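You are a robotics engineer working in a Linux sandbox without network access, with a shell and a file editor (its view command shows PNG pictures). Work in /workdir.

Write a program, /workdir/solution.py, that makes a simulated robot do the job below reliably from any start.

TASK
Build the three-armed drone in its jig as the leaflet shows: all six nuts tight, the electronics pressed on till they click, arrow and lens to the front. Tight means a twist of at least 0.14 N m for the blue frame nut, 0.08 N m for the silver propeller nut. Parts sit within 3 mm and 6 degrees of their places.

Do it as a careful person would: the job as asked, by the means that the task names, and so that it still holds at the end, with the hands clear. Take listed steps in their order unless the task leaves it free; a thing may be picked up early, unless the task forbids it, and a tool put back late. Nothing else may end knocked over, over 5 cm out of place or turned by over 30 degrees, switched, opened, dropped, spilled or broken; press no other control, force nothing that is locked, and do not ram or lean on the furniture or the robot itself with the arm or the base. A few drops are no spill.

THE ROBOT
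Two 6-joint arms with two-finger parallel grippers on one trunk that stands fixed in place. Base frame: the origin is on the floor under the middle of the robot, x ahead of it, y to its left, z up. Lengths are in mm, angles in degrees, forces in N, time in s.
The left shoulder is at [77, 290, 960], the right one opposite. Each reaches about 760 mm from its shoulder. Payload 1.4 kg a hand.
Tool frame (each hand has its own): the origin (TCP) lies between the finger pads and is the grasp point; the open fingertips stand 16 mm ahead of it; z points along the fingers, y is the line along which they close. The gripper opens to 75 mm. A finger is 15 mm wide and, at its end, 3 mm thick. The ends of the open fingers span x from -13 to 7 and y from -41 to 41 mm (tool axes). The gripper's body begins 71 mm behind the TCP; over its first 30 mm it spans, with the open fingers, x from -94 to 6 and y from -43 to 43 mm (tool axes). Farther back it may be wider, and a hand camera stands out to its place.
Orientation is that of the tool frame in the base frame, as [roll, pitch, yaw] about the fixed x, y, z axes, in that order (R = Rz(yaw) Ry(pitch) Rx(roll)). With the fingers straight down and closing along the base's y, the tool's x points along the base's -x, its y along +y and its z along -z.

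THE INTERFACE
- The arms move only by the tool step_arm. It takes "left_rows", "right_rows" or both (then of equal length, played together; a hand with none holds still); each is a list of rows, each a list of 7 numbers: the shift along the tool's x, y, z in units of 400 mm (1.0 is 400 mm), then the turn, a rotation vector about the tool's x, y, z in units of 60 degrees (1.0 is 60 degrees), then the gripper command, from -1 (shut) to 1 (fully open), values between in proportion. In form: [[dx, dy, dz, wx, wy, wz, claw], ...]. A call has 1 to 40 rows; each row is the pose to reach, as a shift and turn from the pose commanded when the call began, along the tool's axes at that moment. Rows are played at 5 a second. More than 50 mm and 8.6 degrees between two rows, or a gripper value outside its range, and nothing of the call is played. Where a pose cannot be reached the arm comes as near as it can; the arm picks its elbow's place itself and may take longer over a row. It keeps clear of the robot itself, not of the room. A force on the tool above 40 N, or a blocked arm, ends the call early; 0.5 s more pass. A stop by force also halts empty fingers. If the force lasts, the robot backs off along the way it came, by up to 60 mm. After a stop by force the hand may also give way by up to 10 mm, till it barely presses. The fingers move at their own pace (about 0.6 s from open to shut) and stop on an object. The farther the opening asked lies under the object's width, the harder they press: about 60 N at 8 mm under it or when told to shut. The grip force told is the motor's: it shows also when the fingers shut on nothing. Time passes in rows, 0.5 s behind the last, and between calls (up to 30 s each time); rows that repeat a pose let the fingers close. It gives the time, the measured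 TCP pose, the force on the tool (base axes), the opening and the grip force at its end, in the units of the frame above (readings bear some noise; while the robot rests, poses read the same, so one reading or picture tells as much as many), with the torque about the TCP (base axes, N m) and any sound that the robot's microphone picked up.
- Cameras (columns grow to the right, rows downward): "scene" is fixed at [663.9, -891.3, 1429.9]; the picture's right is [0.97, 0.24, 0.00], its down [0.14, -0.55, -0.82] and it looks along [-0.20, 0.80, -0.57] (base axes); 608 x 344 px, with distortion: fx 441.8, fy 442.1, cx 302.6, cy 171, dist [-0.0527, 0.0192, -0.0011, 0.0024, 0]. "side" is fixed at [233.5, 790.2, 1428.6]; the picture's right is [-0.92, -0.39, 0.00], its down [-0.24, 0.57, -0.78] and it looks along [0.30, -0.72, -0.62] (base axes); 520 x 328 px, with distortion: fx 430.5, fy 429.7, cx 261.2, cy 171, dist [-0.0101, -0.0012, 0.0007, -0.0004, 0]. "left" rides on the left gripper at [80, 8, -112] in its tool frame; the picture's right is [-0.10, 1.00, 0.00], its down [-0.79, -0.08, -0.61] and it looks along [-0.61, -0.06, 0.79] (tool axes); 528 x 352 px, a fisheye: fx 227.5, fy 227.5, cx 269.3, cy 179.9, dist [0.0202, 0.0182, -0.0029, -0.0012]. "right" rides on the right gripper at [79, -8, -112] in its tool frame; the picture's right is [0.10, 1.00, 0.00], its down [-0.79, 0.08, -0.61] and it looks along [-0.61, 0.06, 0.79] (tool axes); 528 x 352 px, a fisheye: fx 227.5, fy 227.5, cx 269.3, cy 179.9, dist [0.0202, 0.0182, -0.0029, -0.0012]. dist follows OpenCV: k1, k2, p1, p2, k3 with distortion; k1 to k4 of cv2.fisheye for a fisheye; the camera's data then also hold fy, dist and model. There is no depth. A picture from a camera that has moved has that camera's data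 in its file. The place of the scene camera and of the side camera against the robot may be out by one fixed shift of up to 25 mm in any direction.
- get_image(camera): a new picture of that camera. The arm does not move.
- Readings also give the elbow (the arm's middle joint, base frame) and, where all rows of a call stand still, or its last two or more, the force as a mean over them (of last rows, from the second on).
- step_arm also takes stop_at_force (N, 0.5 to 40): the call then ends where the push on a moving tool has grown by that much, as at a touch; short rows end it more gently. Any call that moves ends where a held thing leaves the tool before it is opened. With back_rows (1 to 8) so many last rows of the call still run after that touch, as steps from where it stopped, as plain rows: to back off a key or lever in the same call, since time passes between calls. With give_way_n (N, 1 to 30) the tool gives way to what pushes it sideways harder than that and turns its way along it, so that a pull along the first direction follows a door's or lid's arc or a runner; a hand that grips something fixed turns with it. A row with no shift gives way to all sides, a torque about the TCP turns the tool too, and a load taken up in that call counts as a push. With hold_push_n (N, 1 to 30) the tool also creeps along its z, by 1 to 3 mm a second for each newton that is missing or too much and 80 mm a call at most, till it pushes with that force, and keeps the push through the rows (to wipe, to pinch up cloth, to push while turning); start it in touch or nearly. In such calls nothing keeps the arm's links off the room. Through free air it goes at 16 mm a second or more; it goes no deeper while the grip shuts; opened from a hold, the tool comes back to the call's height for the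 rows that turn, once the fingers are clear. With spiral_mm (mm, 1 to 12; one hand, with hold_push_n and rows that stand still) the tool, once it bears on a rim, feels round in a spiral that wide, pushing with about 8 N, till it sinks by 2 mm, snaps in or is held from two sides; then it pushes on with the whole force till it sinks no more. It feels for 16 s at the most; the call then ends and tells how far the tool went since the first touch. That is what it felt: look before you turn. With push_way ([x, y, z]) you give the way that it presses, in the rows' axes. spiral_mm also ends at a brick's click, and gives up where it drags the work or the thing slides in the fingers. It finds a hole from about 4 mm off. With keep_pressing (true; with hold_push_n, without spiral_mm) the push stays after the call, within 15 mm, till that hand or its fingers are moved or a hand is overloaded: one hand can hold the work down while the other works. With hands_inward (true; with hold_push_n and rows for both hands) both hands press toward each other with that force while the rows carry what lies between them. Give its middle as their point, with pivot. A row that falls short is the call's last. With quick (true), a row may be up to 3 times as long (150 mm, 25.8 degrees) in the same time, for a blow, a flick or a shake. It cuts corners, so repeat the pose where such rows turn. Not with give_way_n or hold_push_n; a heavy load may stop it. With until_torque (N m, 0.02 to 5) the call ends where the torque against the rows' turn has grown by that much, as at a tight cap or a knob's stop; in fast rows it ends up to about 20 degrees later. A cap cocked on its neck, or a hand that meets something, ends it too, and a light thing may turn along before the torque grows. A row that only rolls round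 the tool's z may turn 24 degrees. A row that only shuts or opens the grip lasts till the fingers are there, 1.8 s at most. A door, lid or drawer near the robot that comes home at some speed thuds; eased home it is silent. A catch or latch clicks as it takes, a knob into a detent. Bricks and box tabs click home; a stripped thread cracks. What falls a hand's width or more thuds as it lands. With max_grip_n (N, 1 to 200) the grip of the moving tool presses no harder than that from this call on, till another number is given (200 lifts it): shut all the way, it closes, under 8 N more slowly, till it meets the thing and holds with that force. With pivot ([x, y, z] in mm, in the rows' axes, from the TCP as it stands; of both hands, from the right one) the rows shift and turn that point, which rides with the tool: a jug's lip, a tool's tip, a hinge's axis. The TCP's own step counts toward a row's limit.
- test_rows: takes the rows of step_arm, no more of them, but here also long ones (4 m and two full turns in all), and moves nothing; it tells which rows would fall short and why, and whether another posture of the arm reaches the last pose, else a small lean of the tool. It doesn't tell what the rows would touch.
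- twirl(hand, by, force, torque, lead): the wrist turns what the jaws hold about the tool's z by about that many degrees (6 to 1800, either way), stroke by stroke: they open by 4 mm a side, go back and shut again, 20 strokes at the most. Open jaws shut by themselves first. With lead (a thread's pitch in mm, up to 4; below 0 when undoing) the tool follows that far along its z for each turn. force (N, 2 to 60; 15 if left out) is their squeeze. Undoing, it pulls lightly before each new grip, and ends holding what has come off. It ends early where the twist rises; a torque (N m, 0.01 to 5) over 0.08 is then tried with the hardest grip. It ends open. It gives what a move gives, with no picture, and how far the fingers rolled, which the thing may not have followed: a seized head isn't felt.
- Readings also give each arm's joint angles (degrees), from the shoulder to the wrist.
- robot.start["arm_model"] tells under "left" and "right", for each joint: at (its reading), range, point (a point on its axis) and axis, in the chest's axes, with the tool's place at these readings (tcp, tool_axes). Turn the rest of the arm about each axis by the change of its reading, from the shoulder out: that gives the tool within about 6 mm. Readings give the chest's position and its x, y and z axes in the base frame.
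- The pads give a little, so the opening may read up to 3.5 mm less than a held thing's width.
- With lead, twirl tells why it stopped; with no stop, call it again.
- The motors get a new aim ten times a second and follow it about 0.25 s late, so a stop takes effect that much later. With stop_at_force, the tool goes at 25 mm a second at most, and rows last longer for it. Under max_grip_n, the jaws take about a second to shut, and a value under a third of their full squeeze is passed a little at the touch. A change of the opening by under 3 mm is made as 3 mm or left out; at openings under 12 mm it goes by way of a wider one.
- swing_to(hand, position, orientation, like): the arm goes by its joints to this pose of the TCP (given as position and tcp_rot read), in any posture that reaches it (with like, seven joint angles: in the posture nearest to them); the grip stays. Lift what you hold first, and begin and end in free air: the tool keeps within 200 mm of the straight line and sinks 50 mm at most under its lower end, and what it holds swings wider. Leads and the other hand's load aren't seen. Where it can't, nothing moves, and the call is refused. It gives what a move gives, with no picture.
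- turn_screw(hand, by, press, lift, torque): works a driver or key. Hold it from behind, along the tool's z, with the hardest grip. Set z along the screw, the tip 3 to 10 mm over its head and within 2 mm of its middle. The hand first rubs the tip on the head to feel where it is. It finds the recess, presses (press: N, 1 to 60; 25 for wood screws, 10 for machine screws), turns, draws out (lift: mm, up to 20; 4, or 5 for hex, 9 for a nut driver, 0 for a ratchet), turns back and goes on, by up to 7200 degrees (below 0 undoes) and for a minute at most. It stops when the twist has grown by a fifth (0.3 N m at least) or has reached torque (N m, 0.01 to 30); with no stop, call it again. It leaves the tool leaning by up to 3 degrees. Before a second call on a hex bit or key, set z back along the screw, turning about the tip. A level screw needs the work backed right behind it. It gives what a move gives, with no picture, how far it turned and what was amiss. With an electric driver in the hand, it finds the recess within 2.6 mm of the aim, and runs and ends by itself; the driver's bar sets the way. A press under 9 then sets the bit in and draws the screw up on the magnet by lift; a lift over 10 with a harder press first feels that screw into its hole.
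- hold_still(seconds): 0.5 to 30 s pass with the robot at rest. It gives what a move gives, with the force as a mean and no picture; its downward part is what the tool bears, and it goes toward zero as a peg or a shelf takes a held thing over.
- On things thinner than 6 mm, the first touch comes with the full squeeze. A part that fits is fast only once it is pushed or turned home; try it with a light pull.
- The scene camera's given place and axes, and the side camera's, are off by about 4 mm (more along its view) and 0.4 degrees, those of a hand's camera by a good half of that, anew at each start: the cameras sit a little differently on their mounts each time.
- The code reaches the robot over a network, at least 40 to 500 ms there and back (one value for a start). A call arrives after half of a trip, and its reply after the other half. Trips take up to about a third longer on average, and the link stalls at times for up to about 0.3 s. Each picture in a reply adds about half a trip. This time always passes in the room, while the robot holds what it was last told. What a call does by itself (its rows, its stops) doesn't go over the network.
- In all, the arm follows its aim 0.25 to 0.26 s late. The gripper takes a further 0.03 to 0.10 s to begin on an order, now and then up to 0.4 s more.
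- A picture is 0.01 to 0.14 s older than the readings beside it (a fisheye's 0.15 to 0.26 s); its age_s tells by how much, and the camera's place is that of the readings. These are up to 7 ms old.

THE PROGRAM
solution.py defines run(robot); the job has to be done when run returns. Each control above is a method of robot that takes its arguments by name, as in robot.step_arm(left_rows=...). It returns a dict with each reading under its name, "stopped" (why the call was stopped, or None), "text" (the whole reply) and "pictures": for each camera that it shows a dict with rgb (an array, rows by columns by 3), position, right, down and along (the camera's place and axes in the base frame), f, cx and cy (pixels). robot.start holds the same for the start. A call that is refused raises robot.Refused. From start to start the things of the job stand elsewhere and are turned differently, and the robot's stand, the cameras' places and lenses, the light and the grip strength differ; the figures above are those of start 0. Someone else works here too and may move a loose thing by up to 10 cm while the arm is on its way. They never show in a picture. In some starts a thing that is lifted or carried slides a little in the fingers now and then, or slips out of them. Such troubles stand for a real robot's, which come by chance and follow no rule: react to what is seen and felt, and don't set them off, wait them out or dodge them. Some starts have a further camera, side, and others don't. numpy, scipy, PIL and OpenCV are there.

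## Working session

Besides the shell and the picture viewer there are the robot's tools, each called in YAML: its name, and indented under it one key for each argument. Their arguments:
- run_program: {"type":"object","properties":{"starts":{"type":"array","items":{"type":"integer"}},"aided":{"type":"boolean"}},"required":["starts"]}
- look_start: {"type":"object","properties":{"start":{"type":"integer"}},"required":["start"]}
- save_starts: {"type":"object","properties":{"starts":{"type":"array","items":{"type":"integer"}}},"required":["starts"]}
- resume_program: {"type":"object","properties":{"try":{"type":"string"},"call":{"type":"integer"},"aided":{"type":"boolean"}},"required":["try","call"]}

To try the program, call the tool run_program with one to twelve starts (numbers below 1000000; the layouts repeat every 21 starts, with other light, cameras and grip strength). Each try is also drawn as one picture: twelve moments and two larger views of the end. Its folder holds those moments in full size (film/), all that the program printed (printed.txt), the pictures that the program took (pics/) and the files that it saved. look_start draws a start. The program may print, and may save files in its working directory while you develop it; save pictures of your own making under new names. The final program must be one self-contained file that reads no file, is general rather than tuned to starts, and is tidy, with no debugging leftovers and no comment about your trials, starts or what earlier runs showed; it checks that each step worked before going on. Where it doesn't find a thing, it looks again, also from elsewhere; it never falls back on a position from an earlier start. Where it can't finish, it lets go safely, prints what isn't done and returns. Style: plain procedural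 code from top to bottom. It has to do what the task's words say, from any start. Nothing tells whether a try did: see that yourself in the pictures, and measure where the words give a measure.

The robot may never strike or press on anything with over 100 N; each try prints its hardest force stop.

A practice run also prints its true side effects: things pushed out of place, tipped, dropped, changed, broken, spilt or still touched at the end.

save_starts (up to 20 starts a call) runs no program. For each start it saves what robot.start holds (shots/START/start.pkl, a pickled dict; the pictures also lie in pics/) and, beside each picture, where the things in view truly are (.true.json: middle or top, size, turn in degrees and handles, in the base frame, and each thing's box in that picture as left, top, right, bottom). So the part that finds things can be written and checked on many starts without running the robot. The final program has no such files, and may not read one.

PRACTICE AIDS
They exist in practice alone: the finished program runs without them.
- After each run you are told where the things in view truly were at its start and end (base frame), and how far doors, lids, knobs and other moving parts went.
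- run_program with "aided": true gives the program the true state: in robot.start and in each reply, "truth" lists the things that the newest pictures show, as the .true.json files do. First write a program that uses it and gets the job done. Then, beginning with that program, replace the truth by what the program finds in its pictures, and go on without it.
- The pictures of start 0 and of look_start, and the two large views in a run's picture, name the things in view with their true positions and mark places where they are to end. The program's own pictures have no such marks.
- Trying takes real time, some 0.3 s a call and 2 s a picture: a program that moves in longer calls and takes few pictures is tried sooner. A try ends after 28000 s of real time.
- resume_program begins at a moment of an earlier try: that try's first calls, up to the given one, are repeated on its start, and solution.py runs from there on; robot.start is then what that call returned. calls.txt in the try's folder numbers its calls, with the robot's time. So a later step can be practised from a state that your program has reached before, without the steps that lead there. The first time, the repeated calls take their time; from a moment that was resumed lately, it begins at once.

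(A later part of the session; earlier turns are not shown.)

```bash
cd /workdir; cat src/g_finding.py src/a_base.py src/e_kinematics.py
```

```text
# ---------------------------------------------------------------- finding things by their colours

# Ranges of hue, saturation and value.
COLOURS = {"wood": (32, 47, 0.17, 0.5, 115, 999), "blue": (208, 229, 0.38, 1, 75, 999), "navy": (231, 255, 0.3, 1, 35, 999),
           "purple": (256, 290, 0.3, 1, 60, 999), "red": (-12, 12, 0.42, 1, 60, 999), "orange": (13, 29, 0.6, 1, 130, 999),
           "yellow": (43, 58, 0.52, 1, 85, 999), "green": (100, 165, 0.3, 1, 40, 999), "white": (-20, 340, 0, 0.15, 178, 999),
           "dark": (-20, 340, 0, 0.4, 0, 90), "metal": (-20, 340, 0, 0.27, 75, 205)}
CELL = 2.0


def has_colour(rgb, name):
    hue, saturation, value = np.moveaxis(cv2.cvtColor(np.float32(rgb), cv2.COLOR_RGB2HSV), -1, 0)
    a, b, c, d, e, f = COLOURS[name]
    return ((hue - a) % 360 <= b - a) & (c <= saturation) & (saturation <= d) & (e <= value) & (value <= f)


def colour_mask(view, name):
    """The pixels of a colour; metal is told from the mat by being a little warmer than its surroundings."""
    if name not in view:
        rgb = cv2.GaussianBlur(view["rgb"], (0, 0), 1.0 if name == "metal" else 0.6)
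        view[name] = has_colour(rgb, name)
        if name == "metal":
            warmth = tint_image(view, True)[..., 2]
            view[name] &= warmth > np.clip(cv2.medianBlur(np.uint8(warmth + 50), 45), 35, 60) - 34.0
            view[name] &= cv2.dilate(warmth, np.ones((3, 3))) < 75
    return np.float32(view[name])


def level_grid(half):
    return np.pad(np.moveaxis(np.mgrid[-half[0]:half[0] + 0.1:CELL, -half[1]:half[1] + 0.1:CELL], 0, -1), ((0, 0), (0, 0), (0, 1)))


def top_view(form, rest):
    """A resting shape as seen from above: for its main colours their name, height and cells, and all of its cells."""
    floor = level_grid([CELL * (np.linalg.norm(carry(rest, form["a"])[:, :2], axis=1).max() // CELL + 5)] * 2)
    far, body, part = (m.reshape(floor.shape[:2]) for m in cast([(form, rest)], 1e5 * UP, unit(floor.reshape(-1, 3) - 1e5 * UP))[:3])
    layers = [(name, has_colour(form["colour"][part], name) & (body >= 0)) for name in COLOURS]
    layers = [(name, own) for name, own in layers if own.sum() > (0.9 if name == "metal" else 0.1) * (body >= 0).sum()]
    return [(name, np.median(1e5 - far[own]), np.float32(own)) for name, own in layers], np.float32(body >= 0)


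def colour_map(views, name, area, half):
    """How much the views show a colour at each cell of a level area around a pose."""
    cells, total, weights = carry(area, level_grid(half)), 0, 1e-4
    for view in views:
        to = view["at"][:3, 3] - cells[::3, ::3]
        sharp = (to[..., 2] / np.linalg.norm(to, axis=-1) ** 3 * view["f"][0] ** 2) ** 1.5
        both = cv2.warpAffine(np.float32(np.dstack([project(view, cells[::3, ::3]), sharp])), 3 * np.eye(2, 3), cells.shape[1::-1],
                              borderMode=cv2.BORDER_REPLICATE)
        weight = both[..., 2] * cv2.remap(view["free"], both[..., :2], None, cv2.INTER_LINEAR)
        total, weights = total + weight * sample(colour_mask(view, name), both[..., :2]), weights + weight
    return np.float32(total / weights)


def mask_out(view, known):
    """Takes the pixels that known things cover out of the view's free ones."""
    if "free" not in view:
        pixels = pixel_grid(view, 2)
        view.update(rays=unproject(view, pixels), free=np.float32(in_picture(view, pixel_grid(view, 1), 1)))
    high, wide = view["free"].shape
    clear = np.float32(cast(known, view["at"][:3, 3], view["rays"])[1] < 0).reshape((high + 1) // 2, -1)
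    view["free"] *= cv2.resize(cv2.erode(clear, np.ones((3, 3))), (wide, high), interpolation=cv2.INTER_NEAREST)


def search(views, form, rest, area, half, yaws, count):
    """The poses in an area at which a shape's colours match the views best, with their scores."""
    layers, whole = top_view(form, rest)
    maps = [colour_map(views, name, raised(area, height), half) for name, height, own in layers]
    ring = cv2.dilate(whole, np.ones((9, 9))) - cv2.dilate(whole, np.ones((3, 3)))
    best = turn = -np.ones_like(maps[0])
    for yaw in yaws:
        spin = cv2.getRotationMatrix2D((len(whole) // 2,) * 2, float(yaw), 1)
        patterns = [cv2.warpAffine(own / own.sum() - 0.8 * ring / ring.sum() - 0.3 * (whole - own) / whole.sum(), spin, own.shape)
                    for name, height, own in layers]
        scores = [cv2.filter2D(seen, -1, pattern, borderType=cv2.BORDER_CONSTANT) for seen, pattern in zip(maps, patterns)]
        score = (np.mean(scores, 0) + np.min(scores, 0)) / 2
        best, turn = np.maximum(score, best), np.where(score > best, yaw, turn)
    peaks = np.argwhere((best == cv2.dilate(best, np.ones((9, 9)))) & (best > 0.1) & (reach_to(carry(area, level_grid(half))) < 775))
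    peaks = sorted(map(tuple, peaks), key=lambda cell: -best[cell])[:count]
    return [(best[cell], area @ pose([*(np.array(cell) * CELL - half), 0], [0, 0, turn[cell]]) @ rest) for cell in peaks]


def fit_part(job, part, at, views, slack, span=0):
    """The share of a standing part's edges that the views show near a pose, and the pose at which they do."""
    form = SHAPES[part["kind"]]
    others = bodies(job, part, near=at[:3, 3]) + carried(job, views[-1]) + [(SHAPES["table"], job["jig"])]
    start = slide(views[-1], form, at, span, others) if span else at
    return fit(views, form, start, slack, others, (5, 3, 2, 1.5) if span else (3, 2, 1.5), carry(at, form["middle"].mean(0)), at)[::-1]


def refit(job, part, views, slack, span=0):
    """Corrects a standing part's pose from views. Tells what share of its edges is where it should be."""
    share, at = fit_part(job, part, part["at"], views, slack, span)
    if share > 0.3:
        part["at"] = at
    return share


def best_views(views, form, at):
    """The three views that show a shape best, the best one last."""
    points = carry(at, form["middle"])

    def worth(view):
        to = view["at"][:3, 3] - points
        return np.mean(sample(view["free"], project(view, points)) * to[:, 2] / np.linalg.norm(to, axis=1) ** 3)
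    ranked = sorted(views, key=worth)[-3:]
    return [view for view in ranked if worth(view) >= 0.3 * worth(ranked[-1])]


def in_view(job, part, view):
    """Whether other things leave most of a part's edges to be seen."""
    seen, whole = (len(outline(view, SHAPES[part["kind"]], part["at"], others)["edge"]) for others in (bodies(job, part), ()))
    return seen > 0.5 * whole


def strike_gone(job, view):
    """Forgets the loose parts whose places a view shows well, but without them. Tells whether there were any."""
    count = len(job["parts"])
    for part in job["parts"]:
        form, at = SHAPES[part["kind"]], part["at"]
        if part["state"] == "loose" and np.linalg.norm(gap(at, view["at"])[:3]) < 330 and in_picture(view, project(view, at[:3, 3]), 40):
            seen, whole = outline(view, form, at, bodies(job, part)), outline(dict(view, near=[]), form, at)
            if len(seen["edge"]) > 0.7 * len(whole["edge"]) and fit_part(job, part, at, [view], [4, 4, 1.5, 1, 1, 5], 7)[0] < 0.22:
                say("GONE", part["kind"], at[:3, 3])  #DBG
                forget(job, part, at[:3, 3])
    return len(job["parts"]) < count


def missing(job, kind):
    return KIT[kind] - sum(upright(part["kind"]) == kind for part in job["parts"])


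def middle_of(kind, at):
    return carry(at, (SHAPES[kind]["a"].min(0) + SHAPES[kind]["a"].max(0)) / 2)


def confirm(job, kind, at, views):
    """The part near a pose, or turned on the spot, that fits the best views best, with the share of its edges found."""
    views, best = best_views(views, SHAPES[kind], at), dict(share=0)
    slack = {"plate": [4, 4, 6, 4, 4, 8], "propeller": [4, 4, 1.5, 2, 2, 8]}.get(kind, [4, 4, 0.7, 1, 1, 8])
    for yaw in range(0, 360 // SYMMETRY.get(kind, 1), 180 if upright(kind) in LONG else 30):
        for height in (0, 6) if kind == "plate" else (0,):
            trials = [dict(kind=kind, state="loose", at=about(middle_of(kind, at), height * UP, yaw * UP) @ at) for view in views]
            share = np.mean([refit(job, part, [view], slack, 7) for part, view in zip(trials, views)])
            best = dict(trials[-1], share=share) if share > best["share"] else best
    return best


def candidates(job, kind, views, area, half):
    """The parts of a kind that the views seem to show, each with the score of its colours."""
    yaws = range(0, 360 // SYMMETRY.get(kind, 1), 8 if upright(kind) in LONG else 15)
    found = search(views, SHAPES[kind], np.eye(4), area, half, yaws, missing(job, upright(kind)) + (7 if kind == "propeller nut" else 2))
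    found = [(score, confirm(job, kind, at, views)) for score, at in found if score > max(0.5 * found[0][0], 0.3 * (kind not in KIT))]
    return [(score, part) for score, part in found if part["share"] > 0.3]


def doubtful(part):
    return part["kind"] not in KIT or part["share"] < 0.7 - 0.1 * SHAPES[part["kind"]]["faint"]


def find_parts(job, views, area, half):
    """Looks in the views for the parts whose place is not known; for tipped ones where upright ones fit badly."""
    for view in views:
        view.pop("free", None)
        mask_out(view, view["near"] + bodies(job) + carried(job, view))
    for kind in KIT:
        found = candidates(job, kind, views, area, half) if missing(job, kind) else []
        if sum(part["share"] > 0.78 for score, part in found) < missing(job, kind):
            tipped = [entry for name in SHAPES if name.startswith(kind + ",") for entry in candidates(job, name, views, area, half)]
            likeliest = sorted(tipped, key=lambda entry: -entry[0])[:KIT[kind]]
            found += tipped + [(score, confirm(job, kind, part["at"], views)) for score, part in likeliest]
        for score, part in sorted(found, key=lambda entry: -entry[0] - 3 * entry[1]["share"] - 0.25 * (entry[1]["kind"] == kind)):
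            if part["share"] > 0.3: say("     no", part["kind"], score, part["share"], part["at"][:3, 3], heading(part["at"]), lean(part["at"]))  #DBG
            alike = [middle_of(p["kind"], p["at"]) for p in job["parts"] if upright(p["kind"]) == kind]
            least = 0.725 - score / 2 + (0.175 if part["kind"] == kind else 0.3) * SHAPES[kind]["faint"]
            if missing(job, kind) and part["share"] > max(least, 0.3 if part["kind"] == kind else 0.45) \
                    and all(np.linalg.norm(middle - middle_of(part["kind"], part["at"])) > 14 for middle in alike):
                say("  found", part["kind"], score, part["share"], part["at"][:3, 3], heading(part["at"]), lean(part["at"]))  #DBG
                job["parts"].append(part)
                for view in views:
                    mask_out(view, [(SHAPES[part["kind"]], part["at"])])
import functools
import itertools

import cv2
import numpy as np
from scipy.linalg import block_diag
from scipy.spatial import KDTree
from scipy.spatial.transform import Rotation

# ---------------------------------------------------------------- poses (4 x 4 matrices; mm and degrees)

UP = np.array([0.0, 0.0, 1.0])


def pose(place=(0, 0, 0), turn=(0, 0, 0)):
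    """A pose from a place and a rotation vector."""
    out = np.eye(4)
    out[:3, :3] = cv2.Rodrigues(np.radians(np.array(turn, float)))[0]
    out[:3, 3] = place
    return out


def inverse(a):
    out = np.eye(4)
    out[:3, :3] = a[:3, :3].T
    out[:3, 3] = -a[:3, :3].T @ a[:3, 3]
    return out


def carry(a, points):
    return np.asarray(points, float) @ a[:3, :3].T + a[:3, 3]


def turn_of(a):
    return Rotation.from_matrix(a[:3, :3]).as_rotvec(degrees=True)


def heading(a):
    return np.degrees(np.arctan2(a[1, 0] - a[0, 1], a[0, 0] + a[1, 1]))


def lean(a):
    return np.degrees(np.arccos(np.clip(a[2, 2], -1, 1)))


def about(point, shift=(0, 0, 0), turn=(0, 0, 0)):
    """The motion that turns about a point and then shifts."""
    return pose(np.add(point, shift), turn) @ pose(-np.asarray(point, float))


def unit(v):
    return v / (np.linalg.norm(v, axis=-1, keepdims=True) + 1e-12)


def wrap(angle, period=360.0):
    return (angle + period / 2) % period - period / 2


# ---------------------------------------------------------------- the arms' geometry

HANDS = ("left", "right")
SHOULDER = {"left": np.array([60.0, 300, 960]), "right": np.array([60.0, -300, 960])}
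UPPER, FORE, BEND, WRIST, HAND, STEP = 264.0, 252.24, 13.76, 74.0, 166.6, 44.0
BOARD = np.array([176.0, 436, 862])  # front, side and top of the board that bears the shoulders
CORNERS = np.array([[7, 0, -35], [45, 0, -125], [20, 0, -10], [40, 0, -40], [60, 0, -70]] + [[x, side * y, z] for side in (1, -1) for x, y, z in (
    (10, 50, -70), (-100, 50, -50), (-108, 50, -100), (95, 26, -105), (85, 26, -135))])  # of a hand, its camera and its view
LEARNT = {hand: np.zeros(12) for hand in HANDS}  # the arms' errors, as far as they are known


def tool_at(place, yaw=0.0, pitch=0.0):
    """The tool pose with level closing line whose fingers point down, and by pitch toward the heading yaw."""
    return pose(place, [0, 0, yaw]) @ pose(turn=[0, 180 - pitch, 0])


def joints_for(hand, at):
    """Joint angles for tool poses (... x 4 x 4), and how many mm of stretch the arm has left."""
    x, z = at[..., :3, 0], at[..., :3, 2]
    w = at[..., :3, 3] - STEP * x - HAND * z - SHOULDER[hand]
    swing = np.arctan2(w[..., 1], w[..., 0])
    out = np.stack([np.cos(swing), np.sin(swing), 0 * swing], -1)
    across = np.cross(UP, out)
    dip = np.arctan2(np.sum(z * out, -1), z[..., 2]) % (2 * np.pi)
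    r, h = np.hypot(w[..., 0], w[..., 1]) - 20 - WRIST * np.sin(dip), w[..., 2] - WRIST * np.cos(dip)
    elbow = np.arccos(np.clip((r * r + h * h - UPPER ** 2 - FORE ** 2) / (2 * UPPER * FORE), -1, 1))
    lift = np.arctan2(r, h) - np.arctan2(FORE * np.sin(elbow), UPPER + FORE * np.cos(elbow))
    x0 = np.cos(dip)[..., None] * out - np.sin(dip)[..., None] * UP
    roll = np.arctan2(np.sum(x * np.cross(z, x0), -1), np.sum(x * x0, -1))
    q = np.stack([swing, lift, elbow, dip - lift - elbow, np.arcsin(np.clip(np.sum(z * across, -1), -1, 1)), roll], -1)
    return np.degrees(q) + [0, 0, BEND, -BEND, 90, 0], UPPER + FORE - np.hypot(r, h)


def tool_for(hand, q):
    swing, lift, elbow, wrist, sway, roll = np.radians(q)
    out, across = np.array([np.cos(swing), np.sin(swing), 0]), np.array([-np.sin(swing), np.cos(swing), 0])
    upper, fore, last = (np.sin(a) * out + np.cos(a) * UP for a in (lift, lift + elbow - np.radians(BEND), lift + elbow + wrist))
    z, x0 = np.sin(sway) * last - np.cos(sway) * across, np.cross(across, last)
    x = np.cos(roll) * x0 + np.sin(roll) * np.cross(z, x0)
    at = np.eye(4)
    at[:3, :3] = np.c_[x, np.cross(z, x), z]
    at[:3, 3] = SHOULDER[hand] + 20 * out + UPPER * upper + FORE * fore + WRIST * last + HAND * z + STEP * x
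    return at


def ease(hand, at):
    """How much room (about mm or degrees) tool poses leave to the arm's limits, truly and as read; below 0 there is none."""
    q, stretch = joints_for(hand, np.array([at, pose(-LEARNT[hand][9:]) @ at]))
    q[1] -= LEARNT[hand][:6]
    board = (np.abs(at[..., None, :3, 3] + CORNERS @ at[..., :3, :3].swapaxes(-1, -2)) - BOARD).max(-1).min(-1)
    return np.minimum(board, np.min([stretch, 88 - abs(q[..., 3]), 85 - abs(q[..., 4] - 90), 118 - abs(q[..., 5]), 165 - q[..., 2],
                                     100 - abs(q[..., 0]), q[..., 1] + 40], (0, 1)))


def toward_shoulder(hand, at):
    return unit((SHOULDER[hand] - at[:3, 3]) * [1, 1, 0])


def reach_to(points):
    """The level distance of points from the nearer shoulder."""
    return np.min([np.linalg.norm(points[..., :2] - SHOULDER[hand][:2], axis=-1) for hand in HANDS], 0)


def bearing(hand, point):
    return np.degrees(np.arctan2(point[1] - SHOULDER[hand][1], point[0] - SHOULDER[hand][0]))


def other(hand):
    return HANDS[hand == "left"]
```

```bash
cd /workdir; cat dev/xlib2.py dev/x48.py dev/x45.py dev/sub.py; cat mk.sh
```

```text
import pickle, time, json
np.set_printoptions(suppress=True,precision=2,linewidth=200)
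_LOG=open('log.txt','w')
def say(*a): print(*[round(float(x),2) if isinstance(x,(float,np.floating)) else x for x in a],flush=True,file=_LOG)
NAMES={'motor arm':('arm',0,(31.65,0,22)),'orange propeller':('propeller',0,(0,0,4)),'upper frame plate':('plate',90,(-7,0,18)),'blue frame nut':('frame nut',0,(0,0,6)),'silver propeller nut':('propeller nut',0,(0,0,9.4)),'flight controller':('controller',90,(0,0,7)),'flight battery':('battery',90,(0,0,9)),'nose camera':('camera',90,(-4.7,0,10.3))}
def truth_parts(truth):
    out=[]
    for t in truth:
        if t['name'] not in NAMES: continue
        k,dy,c=NAMES[t['name']]; out.append(dict(kind=k,state='loose',at=pose(t['centre'],[0,0,t['yaw']+dy])@pose(-np.array(c))))
    return out
def dump(job,name):
    n=job['robot'].n
    pickle.dump({k:v for k,v in job.items() if k not in("robot","views","troubles")},open('%s_%d.pkl'%(name,n),'wb')); say('DUMP',name,n,'t',job['robot'].last.get('t'))
def restore(robot,path):
    job=pickle.load(open(path,'rb')); job['robot']=robot; job['troubles']=(Setback,robot.Refused); job.setdefault('to_come',[]); robot.n=int(path[:-4].split('_')[-1]); return job
def of(job,kind,state='loose'): return [p for p in job['parts'] if p['kind']==kind and p['state']==state]
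def state(job,h,tag): say(tag,'lag',gap(job[h]['read'],job[h]['aim']),'F',job[h]['force'],'T',job[h]['torque'],'w',job[h]['width'])
class Timed:
    def __init__(s,r): s.r=r; s.t={}; s.start=s.last=r.start; s.Refused=r.Refused; s.t0=time.time(); s.truth=r.start.get('truth'); s.n=0; s.pics=0
    def __getattr__(s,n):
        def f(**k):
            t=time.time(); r=getattr(s.r,n)(**k); s.n+=1; e=s.t.setdefault(n,[0,0]); e[0]+=1; e[1]+=time.time()-t
            if 't' in r: s.last=r
            s.truth=r.get('truth') or s.truth
            if n=='get_image': s.pics+=1
            else:
                l=[x for x in r['text'].split('\n') if x and not x.startswith(('left_','right_','left joints allow','right joints allow','chest','t:','truth'))]
                if l: say('HEARD',s.n,r.get('t'),l)
            return r
        return f
    def report(s): say('TIME',time.time()-s.t0,'cpu',time.process_time(),'sim',s.last.get('t'),{k:(a,round(b)) for k,(a,b) in s.t.items()})
def truth(job,near,name=''):
    T=[t for t in getattr(job['robot'],'truth',None) or [] if name in t['name']]
    if T: t=min(T,key=lambda t:np.linalg.norm(np.array(t['centre'])-near)); say('   TRUTH',t['name'],carry(inverse(job['jig']),t['centre']),t.get('size'),wrap(t.get('yaw',0)-heading(job['jig'])),{k:v for k,v in t.items() if k not in('box','name','centre','size','yaw')})
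def resume(robot,path,n):
    """job from a dump, brought to the state after call n"""
    robot=Timed(robot); job=restore(robot,path); robot.n=n; take_readings(job,robot.start); return robot,job
def tr(job,near,name=''):
    job['robot'].get_image(camera='left' if near[1]>0 else 'right'); truth(job,near,name)
def go_on(job,last=19,tries=2):
    for seat in job['seats'][len(job['built'])-1:last]:
        seat['base']=job['built'][seat['on']]; dump(job,'seat%d'%(len(job['built'])-1))
        for attempt in range(tries):
            try:
                fill(job,seat); break
            except Setback as reason:
                say('SETBACK',reason,job['robot'].n); recover(job)
        job['built'].append(seat['part'] or dict(kind='none'))
    dump(job,'end')
    for hand in HANDS: park(job,hand)
    job['robot'].report()
def take_up(robot,path,n=None):
    robot=Timed(robot); job=restore(robot,'/workdir/runs/'+path); job.setdefault('clicks',sum(bool(s['clicks'] and s['part']) for s in job['seats'])); take_readings(job,dict(robot.start,text=''))
    k=len(job['built'])-1; LEARNT.update({h:job['model'][OWN[h]] for h in HANDS})
    for old,new in zip(job['seats'][k:],leaflet(job['parts'][0])[k:]): old.update({a:b for a,b in new.items() if a not in('part','yaw') and (a!='base' or a not in old)})
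    return job
def opening_moves(robot,room_first=False):
    robot=Timed(robot); job=begin(robot); find_jig(job); find_parts(job, calibrate(job) + survey(job), *table_area(job))
    job.update(built=job["parts"][:1],seats=leaflet(job["parts"][0]))
    if room_first: make_room(job)
    return job
def only(job,which,tries=3,upto=19):
    for k in range(len(job['built'])-1,upto):
        seat=job['seats'][k]
        if k in which:
            seat['base']=job['built'][seat['on']]; dump(job,'seat%d'%k)
            for attempt in range(tries):
                try:
                    if attempt: recover(job)
                    fill(job,seat); break
                except Setback as reason: say('SETBACK',reason,job['robot'].n)
            else: recover(job)
        job['built'].append(seat['part'] or dict(kind='none',at=goal_of(seat)))
def take_up_auto(robot,run):
    import glob,os
    best=None
    for f in glob.glob('/workdir/runs/%s_start*/log.txt'%run):
        for l in open(f):
            w=l.split()
            if l.startswith('DUMP') and -0.01<robot.start['t']-float(w[4])<6:
                p=os.path.dirname(f)+'/%s_%s.pkl'%(w[1],w[2]); j=pickle.load(open(p,'rb'))
                d=sum(np.linalg.norm(j[h]['read'][:3,3]-robot.start[h+'_position']) for h in HANDS)+0.01*(robot.start['t']-float(w[4]))
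                if best is None or d<best[0]: best=(d,p)
    say('TAKE UP',*best); return take_up(robot,best[1][len('/workdir/runs/'):])

def drag_try(job,rolls,force,xs,beyond,height,opening=0):
    for part in sorted(loose(job,'propeller'),key=lambda p:-reach_to(p['at'][:3,3])):
        best=(-np.inf,)
        points=obstacles(job,part)
        for hand in HANDS:
            inward=toward_shoulder(hand,part['at'])
            for x in xs:
                spots=carry(part['at'],[x,0,0])+np.arange(-beyond,32,4)[:,None]*inward
                for roll,pitch in itertools.product(rolls,range(50,68,1)):
                    tip=tool_at(0*UP,bearing(hand,spots[0]),pitch)@pose(turn=roll*UP)
                    low=min((carry(tip,[7,y,15]) for y in (-2.5,2.5)),key=lambda p:p[2]) if roll else carry(tip,[7,0,15])
                    tip=pose(height*UP-low)@tip
                    tools=np.array([pose([*s[:2],MAT_TOP])@tip for s in spots])
                    rating=spare_rating(ease(hand,tools).min(),3)-abs(abs(x)-30)/4-pitch/10
                    if rating>best[0] and room(raised(tools[::3],2),points+2*UP,0,0)[0].min()>0.5: best=(rating,hand,tools,x,roll,pitch)
        if len(best)>1: break
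    else: say('NO WAY',rolls); return
    _,hand,tools,*how=best
    say('DRAG',hand,how,force,beyond,part['at'][:3,3],heading(part['at']),ease(hand,tools[0]),reach_to(part['at'][:3,3]))
    park(job,other(hand)); travel(job,hand,above(hand,tools[0],45),0); descend(job,hand,above(hand,tools[0],18),14)
    view,before=observe(job,hand),part['at']
    share=refit(job,part,[view],[6,6,0.3,2,2,5],14)
    tools=pose((gap(part['at'],before)+gap(true_pose(job,hand),view['tool']))[:3]*[1,1,0])@tools
    descend(job,hand,raised(tools[0],-6),26)
    say('  down',job['robot'].n,share,gap(true_pose(job,hand),tools[0]),gap(part['at'],before)); snap(job,hand)
    move(job,hand,[pushed(hand,t,carry(t,[1,0,15]),-force*UP) for t in [tools[0],tools[0],*tools]])
    say('  dragged',gap(true_pose(job,hand),tools[-1]),job[hand]['force']); snap(job,hand)
    back_off(job,hand,0); place=part['at'][:3,3]; forget(job,part,place); look_again(job,lambda:False)
    new=min(loose(job,'propeller'),key=lambda p:np.linalg.norm(p['at'][:3,3]-place))
    say('RESULT',new['kind'],new['at'][:3,3]-place,heading(new['at']),reach_to(new['at'][:3,3]))
def run(robot):
    try:
        job=opening_moves(robot); dump(job,'open')
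        B=(-42,-36,-30,30,36,42)
        drag_try(job,(0,),1.0,B,0,3)
        drag_try(job,(55,-55,62,-62,70,-70),0.7,(0,),1,7)
        drag_try(job,(55,-55,62,-62,70,-70),0.7,(0,),14,4)
        drag_try(job,(0,),0.7,(0,),1,7)
        drag_try(job,(0,),2.5,B,0,3)
        for hand in HANDS: park(job,hand)
    except Exception:
        say(__import__('traceback').format_exc())

_run=run
def run(robot):
    try: _run(robot)
    except Exception: say(__import__('traceback').format_exc())
def sub(p,old,new,cnt=1):
    p='/workdir/src/'+p; s=open(p).read(); assert old in s,(p,old); open(p,'w').write(s.replace(old,new) if cnt==0 else s.replace(old,new,cnt))
def cut(p,a,b,new):
    p='/workdir/src/'+p; s=open(p).read(); i=s.index(a); j=s.index(b,i) if b else len(s); open(p,'w').write(s[:i]+new+s[j:])
#!/bin/bash
cd /workdir; cat src/*.py dev/xlib2.py "$@" > solution.py
```

```bash
cd /workdir; grep -h "other arm" runs/046_start19/log.txt | head -3 | cut -c1-600; grep -h "robot's body" runs/046_start29/log.txt | head -2 | cut -c1-500; cat dev/st.py; python dev/st.py 046 | tail -32 | cut -c1-200
```

```text
HEARD 862 1783.2 ['left hand out of reach, approached as far as the arm can: row 1 (row 1: the arm would meet the other arm; short by 7.0 mm and 1.0 degrees)', 'stops so far: 2']
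HEARD 865 1785.7 ['left hand out of reach, approached as far as the arm can: row 1 (row 1: the arm would meet the other arm; short by 7.0 mm and 1.0 degrees)', 'stops so far: 2']
HEARD 868 1788.2 ['left hand out of reach, approached as far as the arm can: row 1 (row 1: the arm would meet the other arm; short by 10.0 mm and 1.0 degrees)', 'stops so far: 2']
HEARD 32 71.2 ["left hand out of reach, approached as far as the arm can: row 7 (row 7: the arm would meet the robot's body; short by 6.0 mm and 0.0 degrees)"]
HEARD 45 104.9 ["left hand out of reach, approached as far as the arm can: row 19 (row 19: the arm would meet the robot's body; short by 4.0 mm and 0.0 degrees)"]
# st.py RUN: per tightening: pitch, stroke length, first and last command offsets, errors after going back
import sys,glob,re,numpy as np
np.set_printoptions(suppress=True,precision=1,linewidth=200)
def vec(s): return np.array(s.split(),float)
R=[]
for d in sorted(glob.glob(f'/workdir/runs/{sys.argv[1]}_start*'),key=lambda d:int(d.split('start')[1])):
    cur=None
    for l in open(d+'/log.txt'):
        if l.startswith('DUMP rest'): name=l.split()[1]
        if l.startswith('stroke'): cur=dict(head=l.split()[1:],b=[],c=[],s=[],T=[])
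        elif cur and l.startswith('  back'): a=re.findall(r'\[(.*?)\]',l); cur['b'].append(vec(a[0])); cur['c'].append(vec(a[1]))
        elif cur and l.startswith('  stroke'): a=re.findall(r'\[(.*?)\]',l); cur['s'].append(vec(a[2])[:3]); cur['T'].append(vec(a[0]))
        elif cur and l.startswith(('TIGHT','SETBACK')):
            if len(cur['b'])>3:
                b=np.array(cur['b']); c=np.array(cur['c']); T=np.array(cur['T'])
                R.append((float(cur['head'][2]),'%s %s %s %s p%s n%d'%(d.split('start')[1],name[4:],cur['head'][0][0],cur['head'][1],cur['head'][2],len(T))+' c0 %s cN %s sd %s Txy %.2f %s'%(c[0],c[-3:].mean(0),b[2:].std(0),np.sqrt((T[:,:2]**2).sum(1).mean()),l[:5])))
            cur=None
for r in sorted(R): print(re.sub(' +',' ',r[1]))
27 4 l 195 p5.0 n16 c0 [ 0.3 0.3 -3.5] cN [1.6 1.1 2.8] sd [1.3 0.6 1.1] Txy 0.16 TIGHT
3 4 l 195 p5.0 n21 c0 [ 0.8 0.8 -3.2] cN [3.8 5.8 0.2] sd [1.1 1.4 1. ] Txy 0.17 TIGHT
7 17 r 195 p5.0 n15 c0 [-1. 0.3 -4.7] cN [-0.5 1.9 3.9] sd [0.4 0.7 1.3] Txy 0.05 TIGHT
10 16 l 195 p10.0 n23 c0 [ 0.8 2.2 -3.4] cN [0.5 1.8 1.6] sd [0.5 0.5 1. ] Txy 0.07 SETBA
10 4 r 195 p10.0 n18 c0 [ 0.4 -0.5 -3.2] cN [-0.5 1.2 2.1] sd [0.9 0.7 1.2] Txy 0.17 TIGHT
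11 4 l 195 p10.0 n17 c0 [ 0.5 1.5 -5.8] cN [2. 1.1 1.7] sd [0.7 1.1 1.6] Txy 0.13 TIGHT
12 5 r 195 p10.0 n20 c0 [-1.1 0.8 -3.9] cN [-0.9 0.9 2.2] sd [1.1 1. 1.3] Txy 0.15 TIGHT
15 4 l 195 p10.0 n14 c0 [ 0.7 2.3 -4.5] cN [1.2 2.5 1. ] sd [1.1 1. 1.4] Txy 0.15 TIGHT
16 5 r 195 p10.0 n22 c0 [-1.9 2. -4.3] cN [-0.3 1.1 2.7] sd [0.9 0.5 1.5] Txy 0.17 TIGHT
19 5 r 195 p10.0 n18 c0 [ 0.2 0.5 -3.7] cN [0.3 0.8 2.2] sd [1. 0.6 1. ] Txy 0.12 TIGHT
27 5 r 195 p10.0 n22 c0 [-0.2 0.7 -4.2] cN [-0.5 1.2 2.1] sd [0.8 0.8 1.3] Txy 0.18 TIGHT
3 5 r 195 p10.0 n22 c0 [ 0.1 -0.1 -3.7] cN [-0.6 1.5 2.3] sd [1. 0.6 1.2] Txy 0.17 TIGHT
38 4 l 195 p10.0 n18 c0 [ 1.1 2.4 -2.9] cN [0.9 2. 1.6] sd [0.7 0.7 1.1] Txy 0.16 TIGHT
38 4 l 195 p10.0 n6 c0 [ 0.6 1.7 -3.4] cN [ 1.3 2.6 -1.2] sd [0.8 0.2 0.5] Txy 0.09 SETBA
7 5 l 195 p10.0 n17 c0 [ 0.8 1.9 -3.7] cN [0.4 1.8 1.3] sd [0.5 0.7 1. ] Txy 0.13 TIGHT
39 6 l 190 p15.0 n17 c0 [-1. 0.6 -3.7] cN [-0.4 -0.6 -0.8] sd [0.7 0.8 0.6] Txy 0.16 TIGHT
10 6 r 135 p20.0 n22 c0 [ 0.8 -0.5 -2.9] cN [-0.4 -0.4 -2.6] sd [0.5 0.4 0.5] Txy 0.26 TIGHT
12 6 l 75 p20.0 n37 c0 [ 0.1 0.4 -4.6] cN [-1.8 0.1 -3.4] sd [0.6 0.6 0.8] Txy 0.17 TIGHT
7 6 l 120 p20.0 n25 c0 [ 0.3 0.2 -3. ] cN [-2.5 -0.1 -3.3] sd [0.8 0.9 1.2] Txy 0.23 TIGHT
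11 6 r 105 p25.0 n28 c0 [ 0.2 -0.3 -3.5] cN [ 1. -1.1 -2. ] sd [0.5 0.6 0.8] Txy 0.20 TIGHT
15 6 r 100 p25.0 n32 c0 [-1.3 1.7 -4.3] cN [-6. -3.6 -6. ] sd [0.4 1.1 0.4] Txy 0.24 TIGHT
38 5 l 145 p25.0 n20 c0 [ 0.6 0.6 -3. ] cN [-0. -0.2 -2.1] sd [0.6 0.4 0.7] Txy 0.14 TIGHT
16 6 r 90 p30.0 n33 c0 [-0.1 0.6 -3.4] cN [-1.9 -2.1 -3.2] sd [0.5 0.8 0.6] Txy 0.16 TIGHT
19 6 r 90 p30.0 n30 c0 [-0.5 1. -4.2] cN [-5.1 -3.8 -6. ] sd [0.6 1. 0.5] Txy 0.23 TIGHT
27 6 r 80 p30.0 n36 c0 [-2.4 0.5 -4.7] cN [-3.5 -2.4 -6. ] sd [0.8 1.2 0.8] Txy 0.29 TIGHT
3 6 r 85 p30.0 n32 c0 [-0.7 1.1 -4.4] cN [-6. -5.2 -6. ] sd [0.5 0.9 0.5] Txy 0.25 TIGHT
38 6 l 60 p35.0 n44 c0 [-0.8 1.1 -5.2] cN [ 3. -0.9 5. ] sd [1. 0.8 1.3] Txy 0.14 TIGHT
10 18 r 110 p50.0 n28 c0 [ 0.1 -0.2 -3.6] cN [-1. -0.1 -2.3] sd [0.6 0.9 0.4] Txy 0.07 TIGHT
11 18 r 105 p55.0 n24 c0 [-0.5 -0.7 -4.5] cN [ 0.7 -0.5 -1.4] sd [0.6 0.9 0.6] Txy 0.05 TIGHT
15 18 r 105 p55.0 n37 c0 [-0.7 -1.2 -5. ] cN [ 1.2 -1.1 -1. ] sd [0.7 0.9 0.8] Txy 0.05 TIGHT
27 18 l 105 p55.0 n28 c0 [-0.4 1.6 -5.8] cN [-1.5 -0.3 -4.1] sd [0.9 2.6 4. ] Txy 0.08 TIGHT
7 18 l 115 p55.0 n26 c0 [-1.1 0.3 -6.4] cN [-2.1 -0.7 -5.3] sd [1.4 1. 2.4] Txy 0.07 TIGHT
```

```bash
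cd /workdir; cat dev/ld.py dev/smoke.py dev/sm.py; grep -n "POCKETS\b" src/c_models.py | head -3; grep -n "def tipped\|tipped\|righted" src/c_models.py
```

```text
import glob,sys,pickle,json
sys.path.insert(0,'/workdir/dev')
for _f in sorted(glob.glob('/workdir/src/*.py')):
    exec(compile(open(_f).read(),_f,'exec'))
def sheet(ims,cols,path,scale=1):
    ims=[np.clip(i,0,255).astype(np.uint8) for i in ims]
    ims=[cv2.resize(i,None,fx=scale,fy=scale,interpolation=cv2.INTER_CUBIC) if scale!=1 else i for i in ims]
    H=max(i.shape[0] for i in ims);W=max(i.shape[1] for i in ims)
    rows=(len(ims)+cols-1)//cols
    out=np.zeros((rows*H,cols*W,3),np.uint8)
    for k,i in enumerate(ims):
        out[k//cols*H:k//cols*H+i.shape[0],k%cols*W:k%cols*W+i.shape[1]]=i
        cv2.putText(out,str(k),(k%cols*W+3,k//cols*H+14),0,0.5,(255,255,0),1)
    cv2.imwrite(path,out[:,:,::-1])
def overlay(view,bodies,centre=None,size=(200,150),z=3,others=(),gain=1.0):
    c=view['c'] if centre is None else project(view,np.array(centre,float))
    o=c-np.array(size)/2
    M=np.array([[z,0,-o[0]*z],[0,z,-o[1]*z]],float)
    im=np.clip(cv2.warpAffine(view['rgb']*gain,M,(int(size[0]*z),int(size[1]*z)),flags=cv2.INTER_CUBIC),0,255).astype(np.uint8).copy()
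    for k,(f,a) in enumerate(bodies):
        e=outline(view,f,a,list(others)+[b for j,b in enumerate(bodies) if j!=k],spacing=max(1.0,4/z),most=3000)
        for p in e['pixels']:
            q=(p-o)*z
            if 0<=q[0]<im.shape[1]-1 and 0<=q[1]<im.shape[0]-1: im[int(round(q[1])),int(round(q[0]))]=(0,255,0)
    return im
def orthov(view,at,w,h,res):
    u,v=np.meshgrid(np.arange(-w/2,w/2,res),np.arange(h/2,-h/2,-res))
    X=carry(at,np.stack([u,v,0*u],-1))
    return cv2.remap(view['rgb'],np.float32(project(view,X)),None,cv2.INTER_CUBIC)
np.set_printoptions(suppress=True,precision=2,linewidth=200)
def say(*a): print(*[round(float(x),2) if isinstance(x,(float,np.floating)) else x for x in a],flush=True)
def load_pic(path):
    p=json.load(open(path[:-4]+'.json')); p['rgb']=cv2.imread(path)[:,:,::-1].copy(); return p
_NM={}
def load_view(job,path,width,start=0):
    h='left' if 'left' in path else 'right'
    if (start,h) not in _NM:
        st=pickle.load(open(f'/workdir/shots/{start}/start.pkl','rb')); j={k:{} for k in HANDS}; take_readings0(j,st)
        _NM[start,h]=inverse(j[h]['read'])@make_view(st['pictures'][h])['at']
    p=load_pic(path); job[h].update(read=make_view(p)['at']@inverse(_NM[start,h]),width=width)
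    return snap(job,h,p)
_x=open('/workdir/dev/xlib2.py').read(); exec(_x[_x.index('NAMES='):_x.index('def dump')])
def cal_survey(s):
    import os
    f=f'/tmp/cal{s}.pkl'
    if os.path.exists(f): return pickle.load(open(f,'rb'))
    D=pickle.load(open(f'/workdir/runs/022_start{s}/survey.pkl','rb'))
    class R: start=D['start']
    job=begin(R); true=pickle.load(open('/workdir/dev/SS.pkl','rb'))[s][0]; del job['robot']
    at=pose([6,-5,0])@true@pose(turn=[0,0,3]); job['model'][:3]=at[0,3],at[1,3],heading(at); set_jig(job,at); V=[]
    for k,r in enumerate(D['views']):
        job[r['hand']].update(read=r['read'],width=r['width']); v=snap(job,r['hand'],r['picture']); anchor(job,v,k%10<3); set_jig(job,jig_pose(job['model'])); V.append(v)
    for v in V: place_view(job,v,job['jig']@v['seen'] if v['seen'] is not None else true_pose(job,v['hand'],v['read']))
    pickle.dump((job,V,dict(truth=D['truth'])),open(f,'wb')); return job,V,D
def truth(*a): pass
def pic_at(run,call):
    import re
    run='/workdir/runs/'+run
    calls=[int(re.match(r'\s*(\d+)',l).group(1)) for l in open(run+'/calls.txt') if 'get_image' in l]
    pics=sorted(glob.glob(run+'/pics/*.png'),key=lambda p:int(re.match(r'\d+',p.split('/')[-1]).group()))
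    return pics[len(pics)-len(calls)+calls.index(call)]
def view_at(job,run,call,width):
    path=pic_at(run,call); h='left' if 'left' in path else 'right'; run='/workdir/runs/'+run
    p=load_pic(path); job[h].update(read=make_view(p)['at']@inverse(NOMINAL[h]),width=width)
    return snap(job,h,p)
def take_readings0(j,st): j["clicks"]=0; take_readings(j,dict(st,text=""))
def _nom():
    st=pickle.load(open('/workdir/shots/0/start.pkl','rb')); j={k:{} for k in HANDS}; take_readings0(j,st)
    return {h:inverse(j[h]['read'])@make_view(st['pictures'][h])['at'] for h in HANDS}
NOMINAL=_nom()
def use_start(s):
    st=pickle.load(open(f'/workdir/shots/{s%21}/start.pkl','rb')); j={k:{} for k in HANDS}; take_readings0(j,st)
    NOMINAL.update({h:inverse(j[h]['read'])@make_view(st['pictures'][h])['at'] for h in HANDS})
def calls_of(run):
    import re
    return [int(re.match(r'\s*(\d+)',l).group(1)) for l in open('/workdir/runs/'+run+'/calls.txt') if 'get_image' in l]
def load_job(run,name):
    job=pickle.load(open(f'/workdir/runs/{run}/{name}.pkl','rb')); job['robot']=type('R',(),dict(n=0)); job.setdefault('to_come',[])
    s=int(run.split('start')[1])
    if s<21: use_start(s)
    return job
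def lastdump(run,pat,call):
    f=[(int(x[:-4].split('_')[-1]),x.split('/')[-1][:-4]) for x in glob.glob(f'/workdir/runs/{run}/{pat}*.pkl')]
    return max(x for x in f if x[0]<=call)[1]
def pair(run,call):
    job=load_job(run,lastdump(run,'held',call)); h=[h for h in HANDS if job[h]['held']][0]
    return job,h,[view_at(job,run,call-1,job[h]['width']),view_at(job,run,call,75)]
def shift_of(run,call):
    """my call count minus calls.txt's (run 039 counted refused calls)"""
    T=[(int(l.split()[0]),float(l.split()[1])) for l in open(f'/workdir/runs/{run}/calls.txt') if l.split()[0].isdigit()]
    best=0
    for l in open(f'/workdir/runs/{run}/log.txt'):
        w=l.split()
        if l.startswith('DUMP held') and int(w[2])<=call:
            n,t=int(w[2]),float(w[4]); best=n-min(T,key=lambda e:abs(e[1]-t-0.5)+0.001*abs(e[0]-n))[0]
    return best
def pair(run,call):
    job=load_job(run,lastdump(run,'held',call)); h=[h for h in HANDS if job[h]['held']][0]; C=calls_of(run)
    call=next(c for c in range(call,call-8,-1) if c in C and c-1 in C and h in pic_at(run,c-1) and other(h) in pic_at(run,c)) if not shift_of(run,call) else min((c for c in C if c-1 in C),key=lambda c:abs(c-call+shift_of(run,call)) if abs(c-call)<12 else 99)
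    return job,h,[view_at(job,run,call-1,job[h]['width']),view_at(job,run,call,75)]
# replays the pictures of a run through solution.py (no physics): catches crashes in the opening steps
import sys,os,glob,re,json,pickle,cv2,numpy as np,traceback
from scipy.spatial.transform import Rotation as R
run,s,N=sys.argv[1],int(sys.argv[1].split('start')[1]),int(sys.argv[2])
os.makedirs('/tmp/smoke',exist_ok=True); os.chdir('/tmp/smoke')
G={}; exec(compile(open('/workdir/solution.py').read(),'solution.py','exec'),G)
st=pickle.load(open(f'/workdir/shots/{s}/start.pkl','rb'))
def P(p,r): a=np.eye(4); a[:3,3]=p; a[:3,:3]=R.from_euler('xyz',r,degrees=True).as_matrix(); return a
pics=sorted(glob.glob(f'/workdir/runs/{run}/pics/*.png'),key=lambda p:int(re.match(r'\d+',p.split('/')[-1]).group()))
n=sum('get_image' in l for l in open(f'/workdir/runs/{run}/calls.txt')); pics=pics[len(pics)-n:]
class Done(BaseException): pass
class Bot:
    start=st
    class Refused(Exception): pass
    def __init__(b):
        b.aim={h:P(st[h+'_position'],st[h+'_tcp_rot']) for h in('left','right')}; b.read=dict(b.aim); b.w={'left':75,'right':75}; b.k=0; b.n=0
        b.nom={h:np.linalg.inv(b.aim[h])@G['make_view'](st['pictures'][h])['at'] for h in b.aim}
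    def reply(b):
        b.n+=1
        if b.n>N: raise Done
        r=dict(text='',stopped=None,t=b.n)
        for h in b.aim: r.update({h+'_position':b.read[h][:3,3],h+'_tcp_rot':R.from_matrix(b.read[h][:3,:3]).as_euler('xyz',degrees=True),h+'_gripper_width':b.w[h],h+'_ft_force':[0,0,0],h+'_wrist_torque':[0,0,0],h+'_joint angles':[0]*7})
        return r
    def step_arm(b,left_rows=None,right_rows=None,**k):
        h='left' if left_rows else 'right'; r=np.array((left_rows or right_rows)[-1])
        b.read[h]=b.aim[h]=b.aim[h]@G['pose'](r[:3]*400,r[3:6]*60); b.w[h]=max((r[6]+1)*37.5,15); return b.reply()
    def swing_to(b,hand,position,orientation,like): b.read[hand]=b.aim[hand]=P(position,orientation); return b.reply()
    def get_image(b,camera):
        f=pics[b.k]; b.k+=1; p=json.load(open(f[:-4]+'.json')); p['rgb']=cv2.imread(f)[:,:,::-1].copy()
        if camera in f: b.read[camera]=G['make_view'](p)['at']@np.linalg.inv(b.nom[camera])
        return dict(b.reply(),pictures={camera:p})
try: G['run'](Bot())
except Done: print('smoke ok')
# short summary of runs: sm.py 029 [starts]
import sys,glob,re
for d in sorted(glob.glob(f'/workdir/runs/{sys.argv[1]}_start*'),key=lambda d:int(d.split('start')[1])):
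    if len(sys.argv)>2 and d.split('start')[1] not in sys.argv[2:]: continue
    out=[]; n=0
    try: L=open(d+'/log.txt').read().split('\n')
    except Exception: continue
    for l in L:
        w=l.split()
        if l.startswith('DUMP seat'): out.append('\n %s@%s t%d:'%(w[1][4:],w[2],float(w[4])))
        elif l.startswith('PLAN'): m=re.match(r'PLAN (.*) (left|right) (\S+) (True|False)',l); out.append(' %s %s%s%s'%(m[1].replace('propeller','prop'),m[2][0].upper(),round(float(m[3])),'' if m[4]=='True' else '(stage)')+('' if float(m[3])>-8 else '{%s}'%re.search(r'\((.*)\)',l)[1].replace(' ','')))
        elif l.startswith('  misfit'): out.append('.')
        elif l.startswith('  press'): out.append('p')
        elif l.startswith('    slid'): out.append('~')
        elif l.startswith('stroke'): out.append(' stroke %s%s'%(w[1][0].upper(),w[2]))
        elif l.startswith('TIGHT'): out.append(' '+' '.join(w[1:]))
        elif l.startswith('  TIP'): out.append(' tip%s'%w[1])
        elif l.startswith('  WIGGLE'): out.append('W')
        elif l.startswith('ADRIFT'): out.append(' ADRIFT')
        elif l.startswith('REFUSED'): out.append(' REFUSED')
        elif l.startswith('COMB'): out.append(' COMB')
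        elif l.startswith('HARD'): out.append(' hard')
        elif l.startswith('TOP PRESS'): out.append(' TOP')
        elif l.startswith('CHECK'): m=re.search(r'([\d.]+) \[',l); out.append(' ck%s'%m[1])
        elif l.startswith('SETBACK'): out.append(' [!'+l[8:].replace('the ','')+']')
        elif l.startswith('OUTLIER'): out.append('o')
        elif l.startswith('HEARD'):
            for k in ('snap','pop','blocked','thud','crack','left the tool'):
                if k in l: out.append(' <%s %s>'%(k,w[1]))
        elif l.startswith('TIME'): out.append('\n '+' '.join(w[:6]))
    print('==',d.split('/')[-1],''.join(out))
13:POCKETS = {"camera": (-76, 6, 8, 9.5), "battery": (-42, 0, 14, 27), "controller": (2, 0, 17, 17),
62:    for x, y, a, b in POCKETS.values():
95:# Turns after which a part that has been tipped over comes to rest. Each such rest counts as a kind of its own.
108:def tipped_shape(kind, turn):
109:    """A tipped shape, with the motion after which it falls upright when let go, or on its side if it is upside down."""
112:    return dict(merged([(form, rest)]), faint=form["faint"], rest=rest, righted=better @ inverse(rest))
115:SHAPES.update({f"{kind}, tipped by {turn}": tipped_shape(kind, turn) for kind in TIPS for turn in TIPS[kind]})
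```

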